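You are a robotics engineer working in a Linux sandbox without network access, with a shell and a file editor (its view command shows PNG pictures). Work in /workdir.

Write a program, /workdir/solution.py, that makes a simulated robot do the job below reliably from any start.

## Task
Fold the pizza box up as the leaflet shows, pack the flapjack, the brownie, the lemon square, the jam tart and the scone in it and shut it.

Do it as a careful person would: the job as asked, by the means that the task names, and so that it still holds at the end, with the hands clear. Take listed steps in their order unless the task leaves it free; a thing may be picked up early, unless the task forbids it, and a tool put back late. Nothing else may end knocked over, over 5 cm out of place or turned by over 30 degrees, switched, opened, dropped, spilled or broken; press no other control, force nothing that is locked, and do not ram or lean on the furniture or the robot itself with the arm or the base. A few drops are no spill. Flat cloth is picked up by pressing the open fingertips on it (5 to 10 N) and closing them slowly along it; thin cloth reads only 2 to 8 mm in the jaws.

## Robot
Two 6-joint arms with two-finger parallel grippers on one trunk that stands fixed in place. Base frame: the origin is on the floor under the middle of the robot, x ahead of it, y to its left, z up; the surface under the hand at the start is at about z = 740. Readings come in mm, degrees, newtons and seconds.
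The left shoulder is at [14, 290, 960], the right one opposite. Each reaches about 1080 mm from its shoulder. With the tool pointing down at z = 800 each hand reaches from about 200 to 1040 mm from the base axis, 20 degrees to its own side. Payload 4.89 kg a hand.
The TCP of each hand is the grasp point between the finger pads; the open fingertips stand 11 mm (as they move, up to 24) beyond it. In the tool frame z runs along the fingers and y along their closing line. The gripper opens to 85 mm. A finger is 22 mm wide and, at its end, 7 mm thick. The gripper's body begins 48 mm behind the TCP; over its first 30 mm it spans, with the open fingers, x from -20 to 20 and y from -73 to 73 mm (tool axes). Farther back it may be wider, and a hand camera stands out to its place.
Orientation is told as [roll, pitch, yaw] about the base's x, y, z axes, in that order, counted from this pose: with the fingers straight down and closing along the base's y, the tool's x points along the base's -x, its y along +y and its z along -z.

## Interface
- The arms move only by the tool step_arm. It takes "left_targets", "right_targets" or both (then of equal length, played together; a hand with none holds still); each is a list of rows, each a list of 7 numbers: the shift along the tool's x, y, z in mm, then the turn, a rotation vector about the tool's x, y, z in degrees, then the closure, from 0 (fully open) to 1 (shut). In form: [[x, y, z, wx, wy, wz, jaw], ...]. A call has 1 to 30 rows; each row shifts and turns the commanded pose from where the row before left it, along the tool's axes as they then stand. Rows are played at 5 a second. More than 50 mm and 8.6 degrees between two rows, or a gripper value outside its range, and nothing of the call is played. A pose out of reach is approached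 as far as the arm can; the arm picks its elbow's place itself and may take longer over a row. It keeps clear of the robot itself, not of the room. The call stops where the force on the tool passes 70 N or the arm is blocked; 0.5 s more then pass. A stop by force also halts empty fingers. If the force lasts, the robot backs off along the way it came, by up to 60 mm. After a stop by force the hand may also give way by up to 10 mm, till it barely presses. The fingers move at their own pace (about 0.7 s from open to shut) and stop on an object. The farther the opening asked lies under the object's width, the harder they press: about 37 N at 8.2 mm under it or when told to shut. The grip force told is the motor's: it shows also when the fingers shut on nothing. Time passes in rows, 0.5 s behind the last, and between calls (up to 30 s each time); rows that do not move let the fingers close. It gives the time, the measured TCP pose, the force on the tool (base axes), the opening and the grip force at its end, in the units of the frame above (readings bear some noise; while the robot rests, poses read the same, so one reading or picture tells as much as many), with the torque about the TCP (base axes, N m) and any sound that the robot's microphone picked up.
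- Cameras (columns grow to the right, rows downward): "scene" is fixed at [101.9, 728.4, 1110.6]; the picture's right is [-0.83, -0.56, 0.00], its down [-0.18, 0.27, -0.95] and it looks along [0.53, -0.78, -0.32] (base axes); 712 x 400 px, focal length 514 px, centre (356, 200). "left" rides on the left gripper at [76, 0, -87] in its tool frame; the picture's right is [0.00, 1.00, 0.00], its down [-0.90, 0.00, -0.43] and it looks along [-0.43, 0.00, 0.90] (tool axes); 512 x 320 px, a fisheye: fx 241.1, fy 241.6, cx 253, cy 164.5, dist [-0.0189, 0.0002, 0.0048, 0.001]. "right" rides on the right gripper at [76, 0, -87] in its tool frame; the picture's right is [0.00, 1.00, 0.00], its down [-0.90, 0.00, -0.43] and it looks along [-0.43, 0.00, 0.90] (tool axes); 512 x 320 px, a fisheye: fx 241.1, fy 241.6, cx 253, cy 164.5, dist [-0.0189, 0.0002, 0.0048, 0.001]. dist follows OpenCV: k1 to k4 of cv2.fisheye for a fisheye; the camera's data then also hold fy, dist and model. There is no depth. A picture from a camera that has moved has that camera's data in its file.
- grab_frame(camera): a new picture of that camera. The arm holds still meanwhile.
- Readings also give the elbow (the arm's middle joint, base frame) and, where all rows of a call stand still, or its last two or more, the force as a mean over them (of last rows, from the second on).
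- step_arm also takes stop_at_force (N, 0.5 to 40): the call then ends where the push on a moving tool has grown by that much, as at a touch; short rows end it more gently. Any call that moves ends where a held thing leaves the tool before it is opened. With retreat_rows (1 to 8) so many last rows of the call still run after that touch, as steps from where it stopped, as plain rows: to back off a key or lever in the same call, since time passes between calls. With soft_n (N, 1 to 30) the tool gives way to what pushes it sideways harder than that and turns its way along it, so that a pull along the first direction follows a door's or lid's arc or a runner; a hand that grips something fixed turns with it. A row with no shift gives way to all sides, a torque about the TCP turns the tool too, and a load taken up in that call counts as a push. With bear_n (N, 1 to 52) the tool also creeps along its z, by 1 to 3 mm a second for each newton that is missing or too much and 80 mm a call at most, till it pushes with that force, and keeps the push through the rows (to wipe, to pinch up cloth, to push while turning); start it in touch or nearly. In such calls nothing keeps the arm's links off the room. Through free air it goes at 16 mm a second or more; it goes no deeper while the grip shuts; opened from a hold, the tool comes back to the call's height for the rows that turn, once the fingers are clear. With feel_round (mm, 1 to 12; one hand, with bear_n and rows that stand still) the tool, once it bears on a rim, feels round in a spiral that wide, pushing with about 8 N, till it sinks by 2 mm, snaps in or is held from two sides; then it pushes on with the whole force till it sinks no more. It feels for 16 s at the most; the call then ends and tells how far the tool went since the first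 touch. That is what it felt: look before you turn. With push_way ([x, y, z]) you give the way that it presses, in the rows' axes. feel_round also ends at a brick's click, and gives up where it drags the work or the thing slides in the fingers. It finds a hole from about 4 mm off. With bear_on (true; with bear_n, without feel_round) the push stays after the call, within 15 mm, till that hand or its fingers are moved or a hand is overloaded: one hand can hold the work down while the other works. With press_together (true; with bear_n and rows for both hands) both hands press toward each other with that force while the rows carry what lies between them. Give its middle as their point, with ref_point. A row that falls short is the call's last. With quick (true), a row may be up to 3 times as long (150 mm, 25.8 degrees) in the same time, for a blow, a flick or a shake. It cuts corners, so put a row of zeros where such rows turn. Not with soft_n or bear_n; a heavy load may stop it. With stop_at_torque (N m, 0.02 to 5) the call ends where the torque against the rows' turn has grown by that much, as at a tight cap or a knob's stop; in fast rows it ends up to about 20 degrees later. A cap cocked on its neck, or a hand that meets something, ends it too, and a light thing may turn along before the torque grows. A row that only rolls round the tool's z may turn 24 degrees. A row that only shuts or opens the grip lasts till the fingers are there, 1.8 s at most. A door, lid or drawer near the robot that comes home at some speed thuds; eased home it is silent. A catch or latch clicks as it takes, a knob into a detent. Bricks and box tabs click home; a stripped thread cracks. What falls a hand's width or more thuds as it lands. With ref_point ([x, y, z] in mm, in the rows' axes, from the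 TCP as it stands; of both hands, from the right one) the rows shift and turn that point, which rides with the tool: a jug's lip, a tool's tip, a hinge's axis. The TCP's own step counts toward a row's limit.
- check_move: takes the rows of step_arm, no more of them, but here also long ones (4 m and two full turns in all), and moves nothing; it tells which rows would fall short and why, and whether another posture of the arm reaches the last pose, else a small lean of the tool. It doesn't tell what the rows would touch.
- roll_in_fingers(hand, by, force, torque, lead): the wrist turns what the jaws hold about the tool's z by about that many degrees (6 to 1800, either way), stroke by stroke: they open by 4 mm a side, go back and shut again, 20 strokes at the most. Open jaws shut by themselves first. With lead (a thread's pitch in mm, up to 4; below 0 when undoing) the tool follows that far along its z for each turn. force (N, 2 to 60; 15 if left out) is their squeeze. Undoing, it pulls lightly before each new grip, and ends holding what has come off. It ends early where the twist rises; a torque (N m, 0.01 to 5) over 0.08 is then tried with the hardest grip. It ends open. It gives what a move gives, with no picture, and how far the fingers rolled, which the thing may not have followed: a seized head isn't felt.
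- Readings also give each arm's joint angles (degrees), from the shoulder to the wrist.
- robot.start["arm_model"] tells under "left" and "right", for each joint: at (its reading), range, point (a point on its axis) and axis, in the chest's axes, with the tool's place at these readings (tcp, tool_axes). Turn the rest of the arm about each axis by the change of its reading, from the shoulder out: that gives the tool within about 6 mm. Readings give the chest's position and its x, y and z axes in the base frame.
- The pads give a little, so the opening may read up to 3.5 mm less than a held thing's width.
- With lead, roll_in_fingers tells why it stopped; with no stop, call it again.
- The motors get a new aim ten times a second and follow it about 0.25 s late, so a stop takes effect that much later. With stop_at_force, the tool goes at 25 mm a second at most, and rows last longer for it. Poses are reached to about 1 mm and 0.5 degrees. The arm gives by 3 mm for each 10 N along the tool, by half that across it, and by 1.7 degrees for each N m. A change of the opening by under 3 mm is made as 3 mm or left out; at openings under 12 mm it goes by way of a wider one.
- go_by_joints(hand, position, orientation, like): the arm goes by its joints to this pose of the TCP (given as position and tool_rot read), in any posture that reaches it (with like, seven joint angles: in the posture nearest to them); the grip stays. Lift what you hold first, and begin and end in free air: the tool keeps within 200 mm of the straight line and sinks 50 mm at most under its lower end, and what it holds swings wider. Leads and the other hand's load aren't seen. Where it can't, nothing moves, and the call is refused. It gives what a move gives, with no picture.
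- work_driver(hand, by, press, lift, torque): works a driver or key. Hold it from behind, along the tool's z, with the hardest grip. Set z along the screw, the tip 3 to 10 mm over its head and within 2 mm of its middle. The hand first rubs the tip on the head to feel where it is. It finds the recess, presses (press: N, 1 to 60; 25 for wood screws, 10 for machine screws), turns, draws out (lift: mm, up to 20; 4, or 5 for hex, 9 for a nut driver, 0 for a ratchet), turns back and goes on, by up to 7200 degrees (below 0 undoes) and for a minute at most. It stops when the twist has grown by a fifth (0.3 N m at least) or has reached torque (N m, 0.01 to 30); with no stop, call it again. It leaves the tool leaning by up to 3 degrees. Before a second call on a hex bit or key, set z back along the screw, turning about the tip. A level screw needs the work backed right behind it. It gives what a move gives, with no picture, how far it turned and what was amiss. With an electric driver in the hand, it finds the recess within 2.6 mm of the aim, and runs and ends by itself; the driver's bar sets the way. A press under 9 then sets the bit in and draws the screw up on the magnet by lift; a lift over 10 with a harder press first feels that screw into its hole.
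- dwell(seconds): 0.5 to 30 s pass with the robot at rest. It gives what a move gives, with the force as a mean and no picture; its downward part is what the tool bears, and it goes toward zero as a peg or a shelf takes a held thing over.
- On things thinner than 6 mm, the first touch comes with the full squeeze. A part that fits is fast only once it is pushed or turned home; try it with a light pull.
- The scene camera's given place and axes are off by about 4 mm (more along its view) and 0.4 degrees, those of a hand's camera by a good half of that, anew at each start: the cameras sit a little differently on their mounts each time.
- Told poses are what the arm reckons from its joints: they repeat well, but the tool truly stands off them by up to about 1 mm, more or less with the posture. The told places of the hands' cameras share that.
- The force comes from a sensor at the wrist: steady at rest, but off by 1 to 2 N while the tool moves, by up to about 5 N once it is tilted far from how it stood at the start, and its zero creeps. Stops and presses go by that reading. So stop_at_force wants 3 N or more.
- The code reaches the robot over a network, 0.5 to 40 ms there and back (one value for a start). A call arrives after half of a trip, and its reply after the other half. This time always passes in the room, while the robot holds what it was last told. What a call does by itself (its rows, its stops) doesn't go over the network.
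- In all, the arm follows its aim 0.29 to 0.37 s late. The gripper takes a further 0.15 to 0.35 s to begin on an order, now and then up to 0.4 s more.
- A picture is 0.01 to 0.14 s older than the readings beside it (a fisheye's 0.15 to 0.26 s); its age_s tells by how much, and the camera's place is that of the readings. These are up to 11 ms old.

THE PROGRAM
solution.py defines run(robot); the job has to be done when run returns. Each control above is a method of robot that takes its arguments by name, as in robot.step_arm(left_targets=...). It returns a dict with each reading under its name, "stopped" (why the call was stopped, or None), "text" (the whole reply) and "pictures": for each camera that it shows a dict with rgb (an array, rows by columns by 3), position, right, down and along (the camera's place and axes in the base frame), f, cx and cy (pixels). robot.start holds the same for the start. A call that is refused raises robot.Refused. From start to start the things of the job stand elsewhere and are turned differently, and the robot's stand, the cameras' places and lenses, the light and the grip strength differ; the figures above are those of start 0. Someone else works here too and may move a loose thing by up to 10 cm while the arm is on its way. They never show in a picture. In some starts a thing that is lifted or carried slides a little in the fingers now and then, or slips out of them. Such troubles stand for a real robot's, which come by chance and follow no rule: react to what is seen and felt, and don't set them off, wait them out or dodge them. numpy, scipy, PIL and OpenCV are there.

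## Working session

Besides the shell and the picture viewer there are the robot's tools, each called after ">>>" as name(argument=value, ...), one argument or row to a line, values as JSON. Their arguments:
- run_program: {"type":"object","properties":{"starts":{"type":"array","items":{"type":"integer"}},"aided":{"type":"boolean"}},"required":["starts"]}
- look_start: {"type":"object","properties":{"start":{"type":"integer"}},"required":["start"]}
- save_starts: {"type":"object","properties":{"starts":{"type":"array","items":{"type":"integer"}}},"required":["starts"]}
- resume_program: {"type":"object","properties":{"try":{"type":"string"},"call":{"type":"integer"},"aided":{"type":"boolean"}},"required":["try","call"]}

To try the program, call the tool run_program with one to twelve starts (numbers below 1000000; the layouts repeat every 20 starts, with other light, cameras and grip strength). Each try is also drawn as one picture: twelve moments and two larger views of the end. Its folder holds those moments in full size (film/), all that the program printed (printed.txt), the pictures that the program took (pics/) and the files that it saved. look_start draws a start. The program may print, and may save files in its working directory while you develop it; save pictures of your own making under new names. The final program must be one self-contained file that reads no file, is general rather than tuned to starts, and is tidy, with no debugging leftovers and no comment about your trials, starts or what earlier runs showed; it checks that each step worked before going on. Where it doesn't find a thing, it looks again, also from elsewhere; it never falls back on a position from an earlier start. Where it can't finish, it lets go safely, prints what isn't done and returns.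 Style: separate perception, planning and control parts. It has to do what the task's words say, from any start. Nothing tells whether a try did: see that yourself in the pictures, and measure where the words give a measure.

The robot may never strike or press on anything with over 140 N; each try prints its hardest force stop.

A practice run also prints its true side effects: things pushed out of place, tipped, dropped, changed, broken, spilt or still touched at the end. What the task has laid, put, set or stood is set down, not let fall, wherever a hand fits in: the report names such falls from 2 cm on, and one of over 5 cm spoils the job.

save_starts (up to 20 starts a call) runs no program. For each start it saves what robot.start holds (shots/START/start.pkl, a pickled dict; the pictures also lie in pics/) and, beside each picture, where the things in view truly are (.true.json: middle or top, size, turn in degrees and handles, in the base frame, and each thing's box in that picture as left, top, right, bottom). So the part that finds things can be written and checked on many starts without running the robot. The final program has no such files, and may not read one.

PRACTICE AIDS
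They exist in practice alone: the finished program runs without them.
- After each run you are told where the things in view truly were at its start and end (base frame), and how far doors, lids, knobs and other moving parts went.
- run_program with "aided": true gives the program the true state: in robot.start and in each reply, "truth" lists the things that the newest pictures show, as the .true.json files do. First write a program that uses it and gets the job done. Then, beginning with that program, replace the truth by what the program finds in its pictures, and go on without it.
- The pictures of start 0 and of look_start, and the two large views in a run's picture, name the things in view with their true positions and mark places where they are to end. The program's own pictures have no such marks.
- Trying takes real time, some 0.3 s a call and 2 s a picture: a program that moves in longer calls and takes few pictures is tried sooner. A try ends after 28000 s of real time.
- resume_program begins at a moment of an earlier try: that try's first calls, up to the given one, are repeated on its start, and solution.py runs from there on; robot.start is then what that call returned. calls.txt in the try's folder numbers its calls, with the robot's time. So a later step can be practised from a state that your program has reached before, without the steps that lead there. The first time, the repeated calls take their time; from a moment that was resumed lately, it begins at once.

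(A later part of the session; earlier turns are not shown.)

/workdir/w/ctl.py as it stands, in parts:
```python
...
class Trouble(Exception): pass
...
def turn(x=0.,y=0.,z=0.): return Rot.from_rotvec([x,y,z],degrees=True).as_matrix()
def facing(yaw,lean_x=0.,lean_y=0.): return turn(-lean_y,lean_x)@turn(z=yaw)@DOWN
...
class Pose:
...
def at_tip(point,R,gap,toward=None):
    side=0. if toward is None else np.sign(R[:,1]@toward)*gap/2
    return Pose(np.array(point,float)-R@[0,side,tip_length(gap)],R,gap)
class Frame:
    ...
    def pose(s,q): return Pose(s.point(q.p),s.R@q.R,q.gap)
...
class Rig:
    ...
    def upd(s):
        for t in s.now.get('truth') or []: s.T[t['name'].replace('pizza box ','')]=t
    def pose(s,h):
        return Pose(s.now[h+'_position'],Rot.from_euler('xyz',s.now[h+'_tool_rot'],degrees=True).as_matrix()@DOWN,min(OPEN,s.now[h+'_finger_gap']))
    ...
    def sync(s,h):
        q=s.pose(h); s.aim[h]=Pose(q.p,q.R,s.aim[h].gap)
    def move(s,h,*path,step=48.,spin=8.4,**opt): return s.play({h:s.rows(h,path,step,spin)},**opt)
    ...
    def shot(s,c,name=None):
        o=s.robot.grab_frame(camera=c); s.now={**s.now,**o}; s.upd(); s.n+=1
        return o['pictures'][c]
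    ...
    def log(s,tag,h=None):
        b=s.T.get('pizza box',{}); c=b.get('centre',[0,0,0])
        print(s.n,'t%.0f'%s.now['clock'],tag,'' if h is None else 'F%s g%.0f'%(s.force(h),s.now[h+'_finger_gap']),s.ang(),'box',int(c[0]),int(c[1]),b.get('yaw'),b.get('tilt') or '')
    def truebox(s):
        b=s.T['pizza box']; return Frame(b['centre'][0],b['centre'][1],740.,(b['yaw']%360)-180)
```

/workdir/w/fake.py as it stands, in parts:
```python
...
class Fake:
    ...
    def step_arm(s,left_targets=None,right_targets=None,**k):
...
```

```bash
cd /workdir; ls; ls w; ls runs | tail -20
```

```text
__pycache__
pics
runs
shots
solution.py
start0
w
a.py
b.py
cam.py
ctl.py
e1.py
e2.py
e3.py
fake.py
fold.py
kin.py
leaf.png
lib0.py
lib1.py
mk.sh
sc0.png
sc1.png
t.png
top.png
v3.py
013_start14
014_start14
015_start14
016_start14
017_start14
018_start14
019_start14
020_start14
021_start14
022_start14
023_start14
024_start14
025_start14
026_start14
027_start14
028_start14
029_start14
030_start14
031_start14
032_start14
```

```bash
cd /workdir; cat w/ctl.py; cat w/fold.py
```

```text
import numpy as np, cv2
from scipy.spatial.transform import Rotation as Rot
np.set_printoptions(precision=1,suppress=True,linewidth=200)
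DOWN=np.diag([-1.,1.,-1.]); OPEN=85.3; CARD=2.75
class Trouble(Exception): pass
def sind(a): return np.sin(np.radians(a))
def cosd(a): return np.cos(np.radians(a))
def turn(x=0.,y=0.,z=0.): return Rot.from_rotvec([x,y,z],degrees=True).as_matrix()
def facing(yaw,lean_x=0.,lean_y=0.): return turn(-lean_y,lean_x)@turn(z=yaw)@DOWN
def tip_length(gap): return np.sqrt(57.15**2-(gap/2-6.7)**2)-32.85
class Pose:
    def __init__(s,p,R,gap): s.p=np.array(p,float); s.R=R; s.gap=float(gap)
    def shifted(s,x=0.,y=0.,z=0.,gap=None): return Pose(s.p+[x,y,z],s.R,s.gap if gap is None else gap)
def at_tip(point,R,gap,toward=None):
    side=0. if toward is None else np.sign(R[:,1]@toward)*gap/2
    return Pose(np.array(point,float)-R@[0,side,tip_length(gap)],R,gap)
class Frame:
    def __init__(s,x,y,z,yaw): s.o=np.array([x,y,z],float); s.yaw=yaw; s.R=turn(z=yaw)
    def point(s,p): return s.o+np.asarray(p,float)@s.R.T
    def local(s,p): return (np.asarray(p,float)-s.o)@s.R
    def pose(s,q): return Pose(s.point(q.p),s.R@q.R,q.gap)
    def poses(s,qs): return [s.pose(q) for q in qs]
class Rig:
    def __init__(s,robot):
        s.robot=robot; s.now=robot.start; s.T={}; s.n=0; s.upd()
        s.aim={h:s.pose(h) for h in ('left','right')}
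        for q in s.aim.values():
            if q.gap<2: q.gap=0.
    def upd(s):
        for t in s.now.get('truth') or []: s.T[t['name'].replace('pizza box ','')]=t
    def pose(s,h):
        return Pose(s.now[h+'_position'],Rot.from_euler('xyz',s.now[h+'_tool_rot'],degrees=True).as_matrix()@DOWN,min(OPEN,s.now[h+'_finger_gap']))
    def force(s,h): return np.array(s.now.get(h+'_mean force') or s.now[h+'_ft_force'],float)
    def rows(s,h,path,step,spin):
        out=[]; a=s.aim[h]
        for b in path:
            w=Rot.from_matrix(a.R.T@b.R).as_rotvec(degrees=True)
            n=int(max(1,np.ceil(np.linalg.norm(b.p-a.p)/step-1e-6),np.ceil(np.linalg.norm(w)/spin)))
            for i in range(n):
                R=a.R@turn(*(w*i/n))
                out.append([*map(float,R.T@(b.p-a.p)/n),*map(float,w/n),float(np.clip(1-b.gap/OPEN,0,1))])
            a=b
        s.aim[h]=a
        return out
    def play(s,rows,**opt):
        n=max(map(len,rows.values()))
        for h,r in rows.items(): r+=[[0.]*6+[r[-1][6]]]*(n-len(r))
        for i in range(0,n,30):
            s.now=s.robot.step_arm(**{h+'_targets':r[i:i+30] for h,r in rows.items()},**opt); s.n+=1; s.upd()
            extra=[l for l in s.now['text'].split('\n') if not l.startswith(('left_','right_','chest','clock','left joints','right joints','stops so far'))]
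            if extra: print('  NOTE',s.n,[e[:200] for e in extra])
            if s.now['stopped']:
                for h in rows: s.sync(h)
                if 'stop_at_force' not in opt: raise Trouble('stop')
                return True
            if 'out of reach' in s.now['text']: raise Trouble('reach')
        return False
    def sync(s,h):
        q=s.pose(h); s.aim[h]=Pose(q.p,q.R,s.aim[h].gap)
    def move(s,h,*path,step=48.,spin=8.4,**opt): return s.play({h:s.rows(h,path,step,spin)},**opt)
    def move_both(s,paths,step=48.,spin=8.4,**opt): return s.play({h:s.rows(h,p,step,spin) for h,p in paths.items()},**opt)
    def bear(s,h,newtons,rows=3):
        a=s.aim[h]; s.move(h,*[a]*rows,bear_n=newtons,bear_on=True,push_way=[float(v) for v in a.R.T@[0,0,-1]]); s.sync(h)
    # dev
    def shot(s,c,name=None):
        o=s.robot.grab_frame(camera=c); s.now={**s.now,**o}; s.upd(); s.n+=1
        return o['pictures'][c]
    def ang(s):
        seen={t['name'] for t in s.now.get('truth') or []}
        return ' '.join(''.join(w[0] for w in k.split()).upper().replace('LS','FAR').replace('RS','NEAR')+'=%.0f'%t['now']+('' if t['name'] in seen else '?') for k,t in sorted(s.T.items()) if 'now' in t and abs(t['now'])>1.5)
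    def log(s,tag,h=None):
        b=s.T.get('pizza box',{}); c=b.get('centre',[0,0,0])
        print(s.n,'t%.0f'%s.now['clock'],tag,'' if h is None else 'F%s g%.0f'%(s.force(h),s.now[h+'_finger_gap']),s.ang(),'box',int(c[0]),int(c[1]),b.get('yaw'),b.get('tilt') or '')
    def truebox(s):
        b=s.T['pizza box']; return Frame(b['centre'][0],b['centre'][1],740.,(b['yaw']%360)-180)
X=np.array([1.,0,0]); Y=np.array([0,1.,0]); Z=np.array([0,0,1.])
class Crease:
    def __init__(s,at,out,width): s.at=np.array([*at,0.]); s.out=np.array(out,float); s.width=width; s.along=np.abs(np.cross(s.out,Z))
    def point(s,u,z,along=0.): return s.at+u*s.out+z*Z+along*s.along
    def tool(s,yaw,lean=4.): return facing(yaw,*(lean*s.out[:2]))
    def finger(s,u,z,along,R,gap=OPEN): return at_tip(s.point(u,z,along),R,gap,s.out)
def pin(rig,box,h,xy,R,N=40):
    q=box.pose(at_tip([*xy,CARD],R,0))
    rig.move(h,q.shifted(z=25),q.shifted(z=8),q.shifted(z=2),q.shifted(z=-3),q.shifted(z=-8))
    rig.bear(h,N,5); rig.log('pin',h)
def unpin(rig,h,z=40):
    rig.sync(h); rig.move(h,rig.aim[h].shifted(z=z)); rig.sync(h)
def pry(rig,box,h,cr,along,R,push,peak):
    F=lambda u,z: box.pose(cr.finger(u,z,along,R))
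    def felt():
        q=rig.pose(h); side=np.sign(R[:,1]@cr.out)*OPEN/2
        p=box.local(q.p+q.R@[0,side,tip_length(OPEN)]); return (p-cr.at)@cr.out,p[2]
    w=cr.width; out=box.R@cr.out
    rig.move(h,F(w+4,20),F(w+4,5),F(w+4,5),F(w+4,5)); f0=rig.force(h)
    r=w-push/2.2
    rig.move(h,F(w+4,1),F(w+3,-2),F(w,-2),F(w-3,-2),F(r,-2),F(r,-2)); rig.log('in u=%.1f z=%.1f'%felt(),h)
    rig.move(h,F(r,1),F(r,4),F(r,4),F(r,4)); rig.log('up u=%.1f z=%.1f'%felt(),h)
    r-=np.clip((push-(rig.force(h)-f0)@out)/2.2,-3,4)
    for a0,a1 in ((5,20),(20,peak)):
        rig.move(h,*[F(r*cosd(a)+0,r*sind(a)) for a in np.linspace(a0,a1,int((a1-a0)/5)+1)]); rig.log('pry u=%.1f z=%.1f'%felt(),h)
    rig.move(h,F(w*cosd(peak)+4,w*sind(peak)),F(w+3,w*sind(peak)-6),F(w+3,8))
def sweep_path(cr,along,R,start,peak,gap=OPEN):
    L=cr.width; r=.72*L; out=[]
    for a in np.linspace(start,peak,int((peak-start)/8)+2):
        if a<90: u,z=L*cosd(a)+1.4*sind(a),min(r,L*sind(a)+1.4-10)
        else: u,z=r*cosd(a)+1.4*sind(a),r*sind(a)+1.4-1.4*cosd(a)
        out.append(cr.finger(u,max(z,3),along,R,gap))
    return out
def ear_path(side,end,R,gap=44,z=27.):
    """inner finger's tip round the ear's crease; a inward of it, b along the flat ear"""
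    yh=88. if end>0 else -89.; inward=-side*X
    def P(a,b,g=gap,x=96.):
        tip=np.array([side*(x-a),yh+end*b,z]); return at_tip(tip,R,g,inward)
    lead=18*R[0,2]/R[2,2]*-side
    sweep=[P(-27-2*lead,36),P(-6-lead,38),P(8-lead,35),P(19-lead,24),P(27-lead,10),P(30-lead,-4),P(28,-16),P(26,-22)]
    pinch=lambda g:P(g/2+1.4,-22,g,86.5-z*R[0,2]/R[2,2]*-side)
    return sweep,pinch
def felt(rig,box,h,cr):
    q=rig.pose(h); side=np.sign(q.R[:,1]@box.R@cr.out)*q.gap/2
    p=box.local(q.p+q.R@[0,side,tip_length(q.gap)]); return (p-cr.at)@cr.out,p[2]
```

```bash
cd /workdir; cat w/e1.py; cat w/e2.py; cat w/e3.py; cat w/mk.sh; cat w/v3.py; cat w/cam.py
```

```text
LEAN=40
def stage(t): print('==',t)
def side_wall(rig,h,s,y1,y2,yaw):
    box=rig.truebox(); cr=Crease((s*86.5,0),s*X,48.5); R=cr.tool(yaw)
    rig.move(h,box.pose(cr.finger(55,70,y1,R)))
    pry(rig,box,h,cr,y1,R,19,40); rig.log('rest')
    box=rig.truebox()
    P=box.poses(sweep_path(cr,y2,R,15,156))
    rig.move(h,box.pose(cr.finger(52,5,y2,R)),*P[:5]); rig.log('sweep',h)
    rig.move(h,*P[5:],*[P[-1]]*5); rig.log('peak %.1f %.1f'%felt(rig,box,h,cr),h)
    rig.move(h,*P[::-2][1:4],box.pose(cr.finger(25,45,y2,R)),box.pose(cr.finger(25,80,y2,R))); rig.log('rest')
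def run(robot):
    rig=Rig(robot)
    try: work(rig)
    except Trouble as e: print('TROUBLE',e); rig.log('end')
def work(rig):
    box=rig.truebox()
    stage('far side')
    RH=facing(0,0,-40); LH=facing(0,0,35)
    rig.move_both({'left':[box.pose(at_tip([93,60,150],facing(-90),OPEN))],'right':[box.pose(at_tip([-30,-120,200],facing(0,0,-30),0)),box.pose(at_tip([-30,-15,60],RH,0))]})
    pin(rig,box,'right',(-30,-15),RH)
    side_wall(rig,'left',1,0,45,-90)
    stage('near side')
    unpin(rig,'right',80); box=rig.truebox()
    rig.move_both({'left':[box.pose(at_tip([25,15,80],LH,0))],'right':[box.pose(at_tip([-93,-80,100],facing(0,0,-30),OPEN)),box.pose(at_tip([-93,-40,80],facing(90,-4),OPEN))]})
    pin(rig,box,'left',(25,15),LH)
    side_wall(rig,'right',-1,0,-45,90)
    stage('near front ear')
    box=rig.truebox(); sw,pinch=ear_path(-1,1,facing(-90,0,-LEAN)); sw=box.poses(sw)
    unpin(rig,'left',20); LH=facing(-110,10,20)
    rig.move('left',box.pose(at_tip([30,15,30],LH,0))); pin(rig,box,'left',(30,15),LH,25)
    rig.move('right',box.pose(at_tip([-140,0,90],facing(0,0,-10),42)),sw[0].shifted(z=50),sw[0])
    for q in sw[1:]: rig.move('right',q,step=10); rig.log('ear','right')
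    for g in (25,14,8): rig.move('right',box.pose(pinch(g)),box.pose(pinch(g))); rig.log('pinch','right')
    rig.move('right',box.pose(pinch(60)),box.pose(pinch(60)),box.pose(pinch(60)).shifted(z=50)); rig.log('rest')
    rig.shot('scene')
def stage(t): print('==',t)
def run(robot):
    rig=Rig(robot)
    try: work(rig)
    except Trouble as e: print('TROUBLE',e); rig.log('end')
def ear(rig,h,side,end,R):
    box=rig.truebox(); sw,pinch=ear_path(side,end,R); sw=box.poses(sw)
    rig.move(h,sw[0].shifted(z=50),sw[0]); f0=rig.force(h); rig.log('start',h)
    for q in sw[1:]: rig.move(h,q,step=10); rig.log('ear',h)
    for g in (25,14,8): rig.move(h,box.pose(pinch(g)),box.pose(pinch(g))); rig.log('pinch',h)
    rig.move(h,box.pose(pinch(8)).shifted(gap=50),box.pose(pinch(8)).shifted(gap=50),box.pose(pinch(8)).shifted(z=55,gap=50)); rig.log('rest')
def work(rig):
    box=rig.truebox(); rig.aim['left'].gap=0; rig.aim['right'].gap=OPEN
    RH=facing(0,0,-40)
    unpin(rig,'left',80)
    rig.move_both({'left':[box.pose(at_tip([120,124,90],facing(-90),44))],'right':[box.pose(at_tip([0,-15,70],RH,0))]})
    pin(rig,box,'right',(0,-15),RH)
    stage('far front ear'); ear(rig,'left',1,1,facing(-90))
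    stage('near front ear'); ear(rig,'left',-1,1,facing(-90,20))
    rig.shot('scene')
def stage(t): print('==',t)
def run(robot):
    rig=Rig(robot)
    try: work(rig)
    except Trouble as e: print('TROUBLE',e); rig.log('end')
def work(rig):
    box=rig.truebox(); rig.aim['right'].gap=0; rig.aim['left'].gap=OPEN; h='left'
    e=lambda a: np.array([cosd(a),sind(a)])
    def G(wall,curl,gap,back=0):
        y,z=np.array([91.5,1.4])+54.5*e(wall)+(27+back)*e(wall+curl)
        return box.pose(at_tip([0,y,z],facing(0,0,90-wall-curl),gap))
    rig.move(h,rig.aim[h].shifted(z=35),G(0,84,30,35),G(0,84,30,35),G(0,84,30)); rig.move(h,G(0,84,0),G(0,84,0)); rig.log('grip',h)
    rig.move(h,*[G(a,84-a/5,0) for a in range(8,33,8)]); rig.log('lift',h)
    rig.move(h,*[G(a,84-a/5,0) for a in range(40,57,8)]); rig.log('lift',h)
    rig.move(h,G(40,80,0),G(26,82,0),G(26,82,40),G(26,82,40),G(26,82,40),G(26,82,40,32)); rig.log('rest',h)
    F=lambda y,z,lean,g=OPEN: box.pose(at_tip([0,y,z],facing(0,0,lean),g,Y))
    rig.move(h,F(165,95,10),F(165,40,30),F(150,8,30))
    rig.move(h,F(130,9,30),F(122,18,30),F(114,27,33)); rig.log('raise',h)
    rig.move(h,F(104,34,36),F(94,38,40)); rig.log('raise',h)
    rig.move(h,F(94,38,40,46),F(94,38,40,46)); rig.log('straddle',h)
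    rig.shot('scene'); rig.shot('right'); rig.shot('left'); rig.log('seen')
    for z,lean,g in [(38,30,46),(38,20,42),(38,10,38),(38,0,34),(32,0,30),(27,0,24),(24,0,17),(24,0,10)]:
        rig.move(h,F(94,z,lean,g),F(94,z,lean,g),spin=5); rig.log('roll %d %d %d'%(z,lean,g),h)
    rig.shot('scene'); rig.shot('right'); rig.shot('left'); rig.log('seen')
#!/bin/bash
cd /workdir/w; cat ctl.py fold.py "$@" > ../solution.py; python3 -m py_compile ../solution.py
import cv2,glob,sys,numpy as np
# view last triples of pictures of a run: scene crop + right + left
d=sorted(glob.glob('/workdir/runs/%s*'%sys.argv[1]))[-1]; n=int(sys.argv[2]) if len(sys.argv)>2 else 1
f=sorted(glob.glob(d+'/pics/*.png'),key=lambda x:int(x.split('/')[-1].split('_')[0]))[-3*n:]
rows=[]
for k in range(n):
    ims=[cv2.imread(x) for x in f[3*k:3*k+3]]
    rows.append(np.hstack([cv2.resize(ims[0][165:325,210:466],(512,320),interpolation=cv2.INTER_CUBIC),*ims[1:]]))
cv2.imwrite('/workdir/w/t.png',np.vstack(rows))
import numpy as np,cv2,pickle,json
def project(p,P):
    P=np.asarray(P,float); d=P-np.asarray(p['position'])
    x=d@np.asarray(p['right']); y=d@np.asarray(p['down']); z=d@np.asarray(p['along'])
    if 'dist' in p:
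        r=np.hypot(x,y)+1e-9; th=np.arctan2(r,z); k=p['dist']; t2=th*th
        td=th*(1+t2*(k[0]+t2*(k[1]+t2*(k[2]+t2*k[3]))))
        return np.stack([p['f']*td*x/r+p['cx'],p['fy']*td*y/r+p['cy']],-1)
    return np.stack([p['f']*x/z+p['cx'],p['f']*y/z+p['cy']],-1)
def ortho(p,o,u,v,nu,nv):
    U,V=np.meshgrid(np.arange(nu),np.arange(nv))
    P=np.asarray(o,float)+U[...,None]*np.asarray(u,float)+V[...,None]*np.asarray(v,float)
    q=project(p,P).astype(np.float32)
    return cv2.remap(p['rgb'],q[...,0],q[...,1],cv2.INTER_CUBIC),q
```

```bash
cd /workdir; cat runs/032_start14/printed.txt; cat w/fake.py; cat w/kin.py; python3 w/v3.py 032 2
```

```text
2 t118 grip F[0.4 2.4 0.8] g3 IW=83 LFE=95 FAR=71 RFE=89 NEAR=72 WT=2 box 451 200 -179.0 
3 t119 lift F[ 1.5  4.8 -1.7] g3 FW=31 IW=77 LFE=95 FAR=71 RFE=89 NEAR=72 WT=2 box 451 200 -179.0 
4 t120 lift F[ 1.6  5.3 -0.4] g3 FW=55 IW=72 LFE=95 FAR=71 RFE=89 NEAR=72 WT=2 box 451 201 -179.0 
5 t122 rest F[-0.1  0.8 -0.4] g40 FW=24 IW=82 LFE=95 FAR=71 RFE=89 NEAR=72 box 451 201 -179.0 
7 t126 raise F[-0.8  0.4 -2.2] g85 FW=54 IW=82 LFE=95 FAR=71 RFE=89 NEAR=72 box 451 201 -179.0 
8 t127 raise F[-1.3  2.6 -2.4] g85 FW=86 IW=77 LFE=99 FAR=71 RFE=98 NEAR=72 box 451 201 -179.0 
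9 t129 straddle F[0.5 0.1 1.2] g46 FW=86 IW=76 LFE=98 FAR=71 RFE=96 NEAR=72 box 451 201 -179.0 
12 t129 seen  FW=86 IW=76 LFE=98 FAR=71 RFE=96 NEAR=72 box 451 201 -179.0 
13 t130 roll 38 30 46 F[-1.1 -1.9  7.5] g46 FW=91 IW=77 LFE=106 FAR=72 RFE=104 NEAR=73 box 451 201 -179.0 
14 t131 roll 38 20 42 F[-1.6 -8.4 19. ] g44 FW=95 IW=79 LFE=111 FAR=74 RFE=110 NEAR=75 box 451 201 -179.0 
15 t133 roll 38 10 38 F[ -2.3 -10.9  26.9] g41 FW=95 IW=82 LFE=114 FAR=77 RFE=112 NEAR=77 WT=4 box 451 201 -179.0 
  NOTE 16 ['stopped in row 3 (left hand): the held thing left the tool; the commanded pose is now the measured one']
TROUBLE stop
16 t135 end  FW=94 IW=85 LFE=114 FAR=79 RFE=112 NEAR=79 WT=4 box 451 201 -179.0 
import numpy as np,pickle,json,glob,sys,io,contextlib
from scipy.spatial.transform import Rotation as Rot
from kin import *
R0=np.diag([-1.,1.,-1.])
class Fake:
    class Refused(Exception): pass
    def __init__(s,n):
        d=pickle.load(open(f'/workdir/shots/{n}/start.pkl','rb')); s.d=d
        s.T={t['name']:t for f in glob.glob(f'/workdir/shots/{n}/pics/*.true.json') for t in json.load(open(f))['things']}
        s.box=s.T['pizza box']['centre']; s.arm={h:Arm(d['arm_model'][h],np.array(d['chest position'])) for h in ('left','right')}
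        s.cmd={h:(np.array(d[h+'_position']),Rot.from_euler('xyz',d[h+'_tool_rot'],degrees=True).as_matrix()@R0) for h in s.arm}
        s.gap={h:85.3 for h in s.arm}; s.t=0; s.C={h:s.arm[h].caps(s.arm[h].q,85.3)[0] for h in s.arm}; s.start=s.reply(); s.tag='start'; s.W={}
    def reply(s):
        o={'stopped':None,'text':'clock','clock':s.t,'truth':list(s.T.values()),'pictures':s.d['pictures'],'arm_model':s.d['arm_model']}
        for h in s.arm:
            o[h+'_position']=list(s.cmd[h][0]); o[h+'_tool_rot']=list(Rot.from_matrix(s.cmd[h][1]@R0).as_euler('xyz',degrees=True)); o[h+'_finger_gap']=s.gap[h]; o[h+'_ft_force']=[0,0,0]
            q=s.arm[h].q; o[h+'_joint angles']=[q[0],q[1],0,*q[2:]]
        return o
    def note(s,k,v,w=''):
        k=(s.tag,k)
        if k not in s.W or v<s.W[k][0]: s.W[k]=(v,w)
    def grab_frame(s,camera): return s.reply()
    def dwell(s,seconds): s.t+=seconds; return s.reply()
    def step_arm(s,left_targets=None,right_targets=None,**k):
        rows={h:r for h,r in (('left',left_targets),('right',right_targets)) if r}; lim=3 if k.get('quick') else 1
        for i in range(len(list(rows.values())[0])):
            for h,r in rows.items():
                p,R=s.cmd[h]; r=np.array(r[i]); assert np.linalg.norm(r[:3])<=50*lim and np.linalg.norm(r[3:6])<=8.6*lim
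                s.cmd[h]=(p+R@r[:3],R@Rot.from_rotvec(r[3:6],degrees=True).as_matrix()); s.gap[h]=85.3*(1-r[6]); A=s.arm[h]
                A.q,e=A.ik(*s.cmd[h]); s.C[h],W=A.caps(A.q,s.gap[h]); s.note('ik',1.5-e,h)
                s.note('radius',np.linalg.norm((W-A.P[0])[:2])-280,h); s.note('elbow',A.q[2]-20,h); s.note('wrist',min(A.q[4],180-A.q[4])-15,h); s.note('j7',170-abs(A.q[5]),h)
                s.note('leaflet',*leaflet(s.C[h],s.box))
                s.note('table',*min((min(a[2],b[2])-r-740,n) for n,(a,b,r) in s.C[h].items() if n[:3] not in('pad','bas','lin')))
            s.note('arms',*clear(s.C['left'],s.C['right'])); s.t+=.2
        s.t+=.5
        return s.reply()
if __name__=='__main__':
    src=open('/workdir/solution.py').read(); ns={}; exec(src,ns)
    starts=[int(a) for a in sys.argv[1:]] or [0,1,4,7,9,14,17,18]; W={}
    for n in starts:
        f=Fake(n); ns['stage']=lambda t,f=f:setattr(f,'tag',t)
        with contextlib.redirect_stdout(io.StringIO()): ns['run'](f)
        for k,v in f.W.items():
            if k not in W or v[0]<W[k][0]: W[k]=(*v,n)
    print('time',round(f.t))
    lim={'ik':0,'radius':0,'elbow':0,'wrist':0,'j7':0,'leaflet':10,'table':15,'arms':25}
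    for tag in dict.fromkeys(k[0] for k in W):
        print(tag,'|',' | '.join('%s %.0f %s s%d'%(k[1],*v) for k,v in W.items() if k[0]==tag and v[0]<lim[k[1]]))
"""offline arm model: FK/IK + capsules (dev only)"""
import numpy as np, pickle
from scipy.spatial.transform import Rotation as Rot
def rodr(a,t):
    K=np.array([[0,-a[2],a[1]],[a[2],0,-a[0]],[-a[1],a[0],0]]); return np.eye(3)+np.sin(t)*K+(1-np.cos(t))*K@K
class Arm:
    def __init__(s,m,chest):
        idx=[0,1,3,4,5,6]
        s.q0=np.array(m['at'])[idx]; s.rng=np.array(m['range'])[idx]
        s.P=np.array(m['point'])[idx]+chest; s.A=np.array(m['axis'])[idx]; s.A/=np.linalg.norm(s.A,axis=1)[:,None]
        s.t=np.array(m['tcp'])+chest; s.R=Rot.from_matrix(np.array(m['tool_axes']).T).as_matrix(); s.q=s.q0.copy()
    def fk(s,q):
        R=np.eye(3); t=np.zeros(3); P=[];A=[]
        for i in range(6):
            p=R@s.P[i]+t; a=R@s.A[i]; P.append(p);A.append(a)
            M=rodr(a,np.radians(q[i]-s.q0[i])); R=M@R; t=M@(t-p)+p
        return R@s.t+t,R@s.R,np.array(P),np.array(A)
    def ik(s,p,R,q=None):
        q=(s.q if q is None else q).copy()
        for it in range(40):
            t,Rc,P,A=s.fk(q)
            e=np.r_[p-t,200*Rot.from_matrix(R@Rc.T).as_rotvec()]
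            if np.linalg.norm(e)<.2: break
            J=np.vstack([np.cross(A,t-P).T,200*A.T])
            d=np.degrees(J.T@np.linalg.solve(J@J.T+25*np.eye(6),e)); d*=min(1,12/np.abs(d).max())
            q=np.clip(q+d,s.rng[:,0],s.rng[:,1])
        return q,np.linalg.norm(e)
    def caps(s,q,gap):
        t,R,P,A=s.fk(q); x,y,z=R.T
        u=lambda v:v/np.linalg.norm(v)
        lat=u(P[1]-P[0]); a=u(P[4]-P[3]); W=t-242*z; b=u(W-P[4])
        L=24.3-(57.15-np.sqrt(57.15**2-(gap/2-6.7)**2))
        C={'base':(P[0]-[0,0,170],P[0]+[0,0,20],65),'sh':(P[1]-100*lat,P[1]+20*lat,60),'upper':(P[1],P[2]+131*lat,50),'elbow':(P[2]+20*lat,P[2]+140*lat,55),'fore':(P[2],P[3],38),
           'w1':(P[3]-20*a,P[3]+120*a,40),'w2':(P[4]-10*b,P[4]+110*b,40),'w3':(W-20*z,W+60*z,40),'body':(W+60*z,t-95*z,39),'cam':(t+76*x-100*z,t+40*x-110*z,26)}
        k=50+23*gap/85
        C['palm']=(t-62*z-(k-18)*y,t-62*z+(k-18)*y,21)
        for sg in (-1,1):
            C['link%d'%sg]=(t-55*z+sg*(k-18)*y,t+(L-50)*z+sg*(gap/2+10)*y,19)
            C['pad%d'%sg]=(t+(L-50)*z+sg*(gap/2+5)*y,t+(L-10)*z+sg*(gap/2+4)*y,10)
        return C,W
def segd(a,b,c,d):
    u=b-a;v=d-c;w=a-c;A=u@u;B=u@v;C=v@v;D=u@w;E=v@w;den=A*C-B*B
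    s=np.clip((B*E-C*D)/den,0,1) if den>1e-6 else 0.
    t=np.clip((B*s+E)/C,0,1); s=np.clip((B*t-D)/A,0,1)
    return np.linalg.norm(w+s*u-t*v)
def clear(CA,CB):
    best=(1e9,'')
    for n,(a,b,r) in CA.items():
        for m,(c,d,r2) in CB.items():
            if np.linalg.norm(a+b-c-d)/2-(np.linalg.norm(a-b)+np.linalg.norm(c-d))/2-r-r2>best[0]: continue
            v=segd(a,b,c,d)-r-r2
            if v<best[0]: best=(v,n+'/'+m)
    return best
def leaflet(C,box,foot=188,lean=20):
    best=(1e9,''); up=np.array([np.sin(np.radians(lean)),0,np.cos(np.radians(lean))]); o=np.array([box[0]+foot,box[1],740.])
    for n,(a,b,r) in C.items():
        Q=a+np.linspace(0,1,6)[:,None]*(b-a)-o
        S=np.clip(Q@up,0,285)[:,None]*up+np.clip(Q[:,1],-370,140)[:,None]*np.array([0,1,0])
        v=np.linalg.norm(Q-S,axis=1).min()-r
        if v<best[0]: best=(v,n)
    return bestTraceback (most recent call last):
  File "/workdir/w/v3.py", line 8, in <module>
    rows.append(np.hstack([cv2.resize(ims[0][165:325,210:466],(512,320),interpolation=cv2.INTER_CUBIC),*ims[1:]]))
                                      ~~~^^^
IndexError: list index out of range
```

View /workdir/w/t.png

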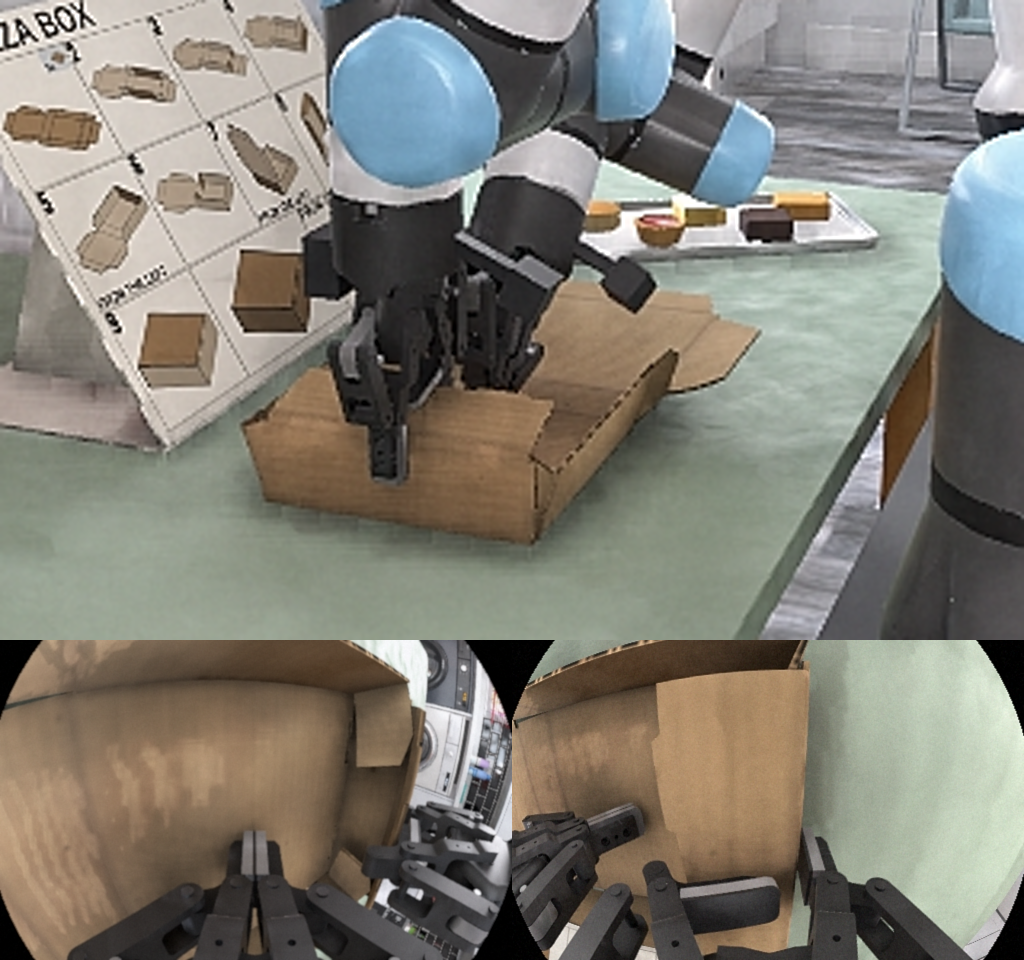

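View /workdir/w/leaf.png

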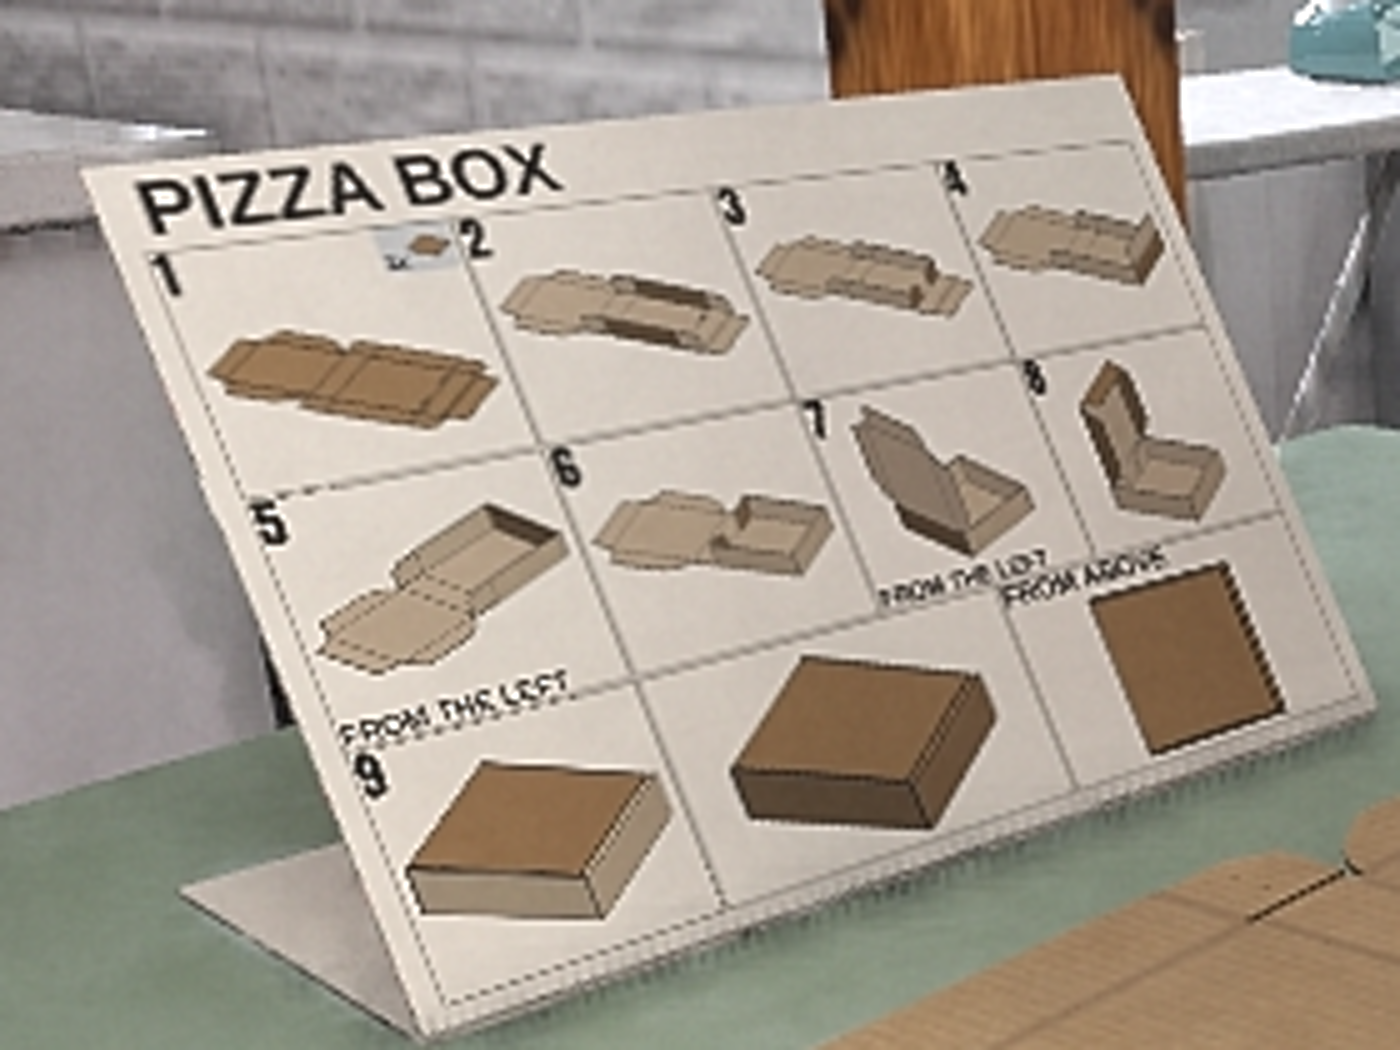

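```bash
cd /workdir; python3 - <<'E'
s=open('w/ctl.py').read()
a=s.index("    def rows(s,h,path,step,spin):"); b=s.index("    def sync(s,h):")
new='''    def fine(s,h,path,step,spin):
        out=[]; a=s.aim[h]
        for b in path:
            w=Rot.from_matrix(a.R.T@b.R).as_rotvec(degrees=True)
            n=int(max(1,np.ceil(np.linalg.norm(b.p-a.p)/step-1e-6),np.ceil(np.linalg.norm(w)/spin)))
            out+=[Pose(a.p+(b.p-a.p)*i/n,a.R@turn(*(w*i/n)),b.gap) for i in range(1,n+1)]
            a=b
        return out
    def rows(s,h,poses):
        out=[]; a=s.aim[h]
        for b in poses:
            out.append([*map(float,a.R.T@(b.p-a.p)),*map(float,Rot.from_matrix(a.R.T@b.R).as_rotvec(degrees=True)),float(np.clip(1-b.gap/OPEN,0,1))]); a=b
        s.aim[h]=a
        return out
    def play(s,paths,step,spin,**opt):
        while any(paths.values()):
            paths={h:s.fine(h,p,step,spin) for h,p in paths.items()}
            n=max(map(len,paths.values()))
            for p in paths.values(): p+=p[-1:]*(n-len(p))
            s.now=s.robot.step_arm(**{h+'_targets':s.rows(h,p[:30]) for h,p in paths.items()},**opt); s.n+=1; s.upd()
            extra=[l for l in s.now['text'].split('\\n') if not l.startswith(('left_','right_','chest','clock','left joints','right joints','stops so far'))]
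            if extra: print('  NOTE',s.n,[e[:200] for e in extra])
            done=30
            if s.now['stopped']:
                for h in paths: s.sync(h)
                if 'left the tool' in s.now['text']: done=int(re.search(r'row (\\d+)',s.now['text'])[1])-1
                elif 'stop_at_force' in opt: return True
                else: raise Trouble('stop')
            if 'out of reach' in s.now['text']: raise Trouble('reach')
            paths={h:p[done:] for h,p in paths.items()}
        return False
'''
s=s[:a]+new+s[b:]
s=s.replace("return s.play({h:s.rows(h,path,step,spin)},**opt)","return s.play({h:path},step,spin,**opt)")
s=s.replace("return s.play({h:s.rows(h,p,step,spin) for h,p in paths.items()},**opt)","return s.play(paths,step,spin,**opt)")
s=s.replace("import numpy as np, cv2","import re\nimport numpy as np, cv2")
open('w/ctl.py','w').write(s)
E
cat > w/e4.py <<'E'
def stage(t): print('==',t)
def run(robot):
    rig=Rig(robot)
    try: work(rig)
    except Trouble as e: print('TROUBLE',e); rig.log('end')
def work(rig):
    box=rig.truebox(); rig.aim['right'].gap=0; rig.aim['left'].gap=34; h='left'
    F=lambda y,z,lean,g=OPEN: box.pose(at_tip([0,y,z],facing(0,0,lean),g,Y))
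    for y,z,lean,g in [(94,38,0,34),(98,38,0,34),(102,36,0,34),(102,32,0,34),(102,28,0,28),(100,24,0,22),(97,24,0,16),(94,24,0,10)]:
        rig.move(h,F(y,z,lean,g),F(y,z,lean,g),spin=5); rig.log('roll %d %d %d %d'%(y,z,lean,g),h)
    rig.shot('scene'); rig.shot('right'); rig.shot('left'); rig.log('seen')
E
w/mk.sh e4.py; tail -8 runs/032_start14/calls.txt
```

```text
75 128.6 s step_arm
76 128.6 s grab_frame
77 128.6 s grab_frame
78 128.6 s grab_frame
79 130.0 s step_arm
80 131.2 s step_arm
81 133.0 s step_arm
82 135.1 s step_arm
```

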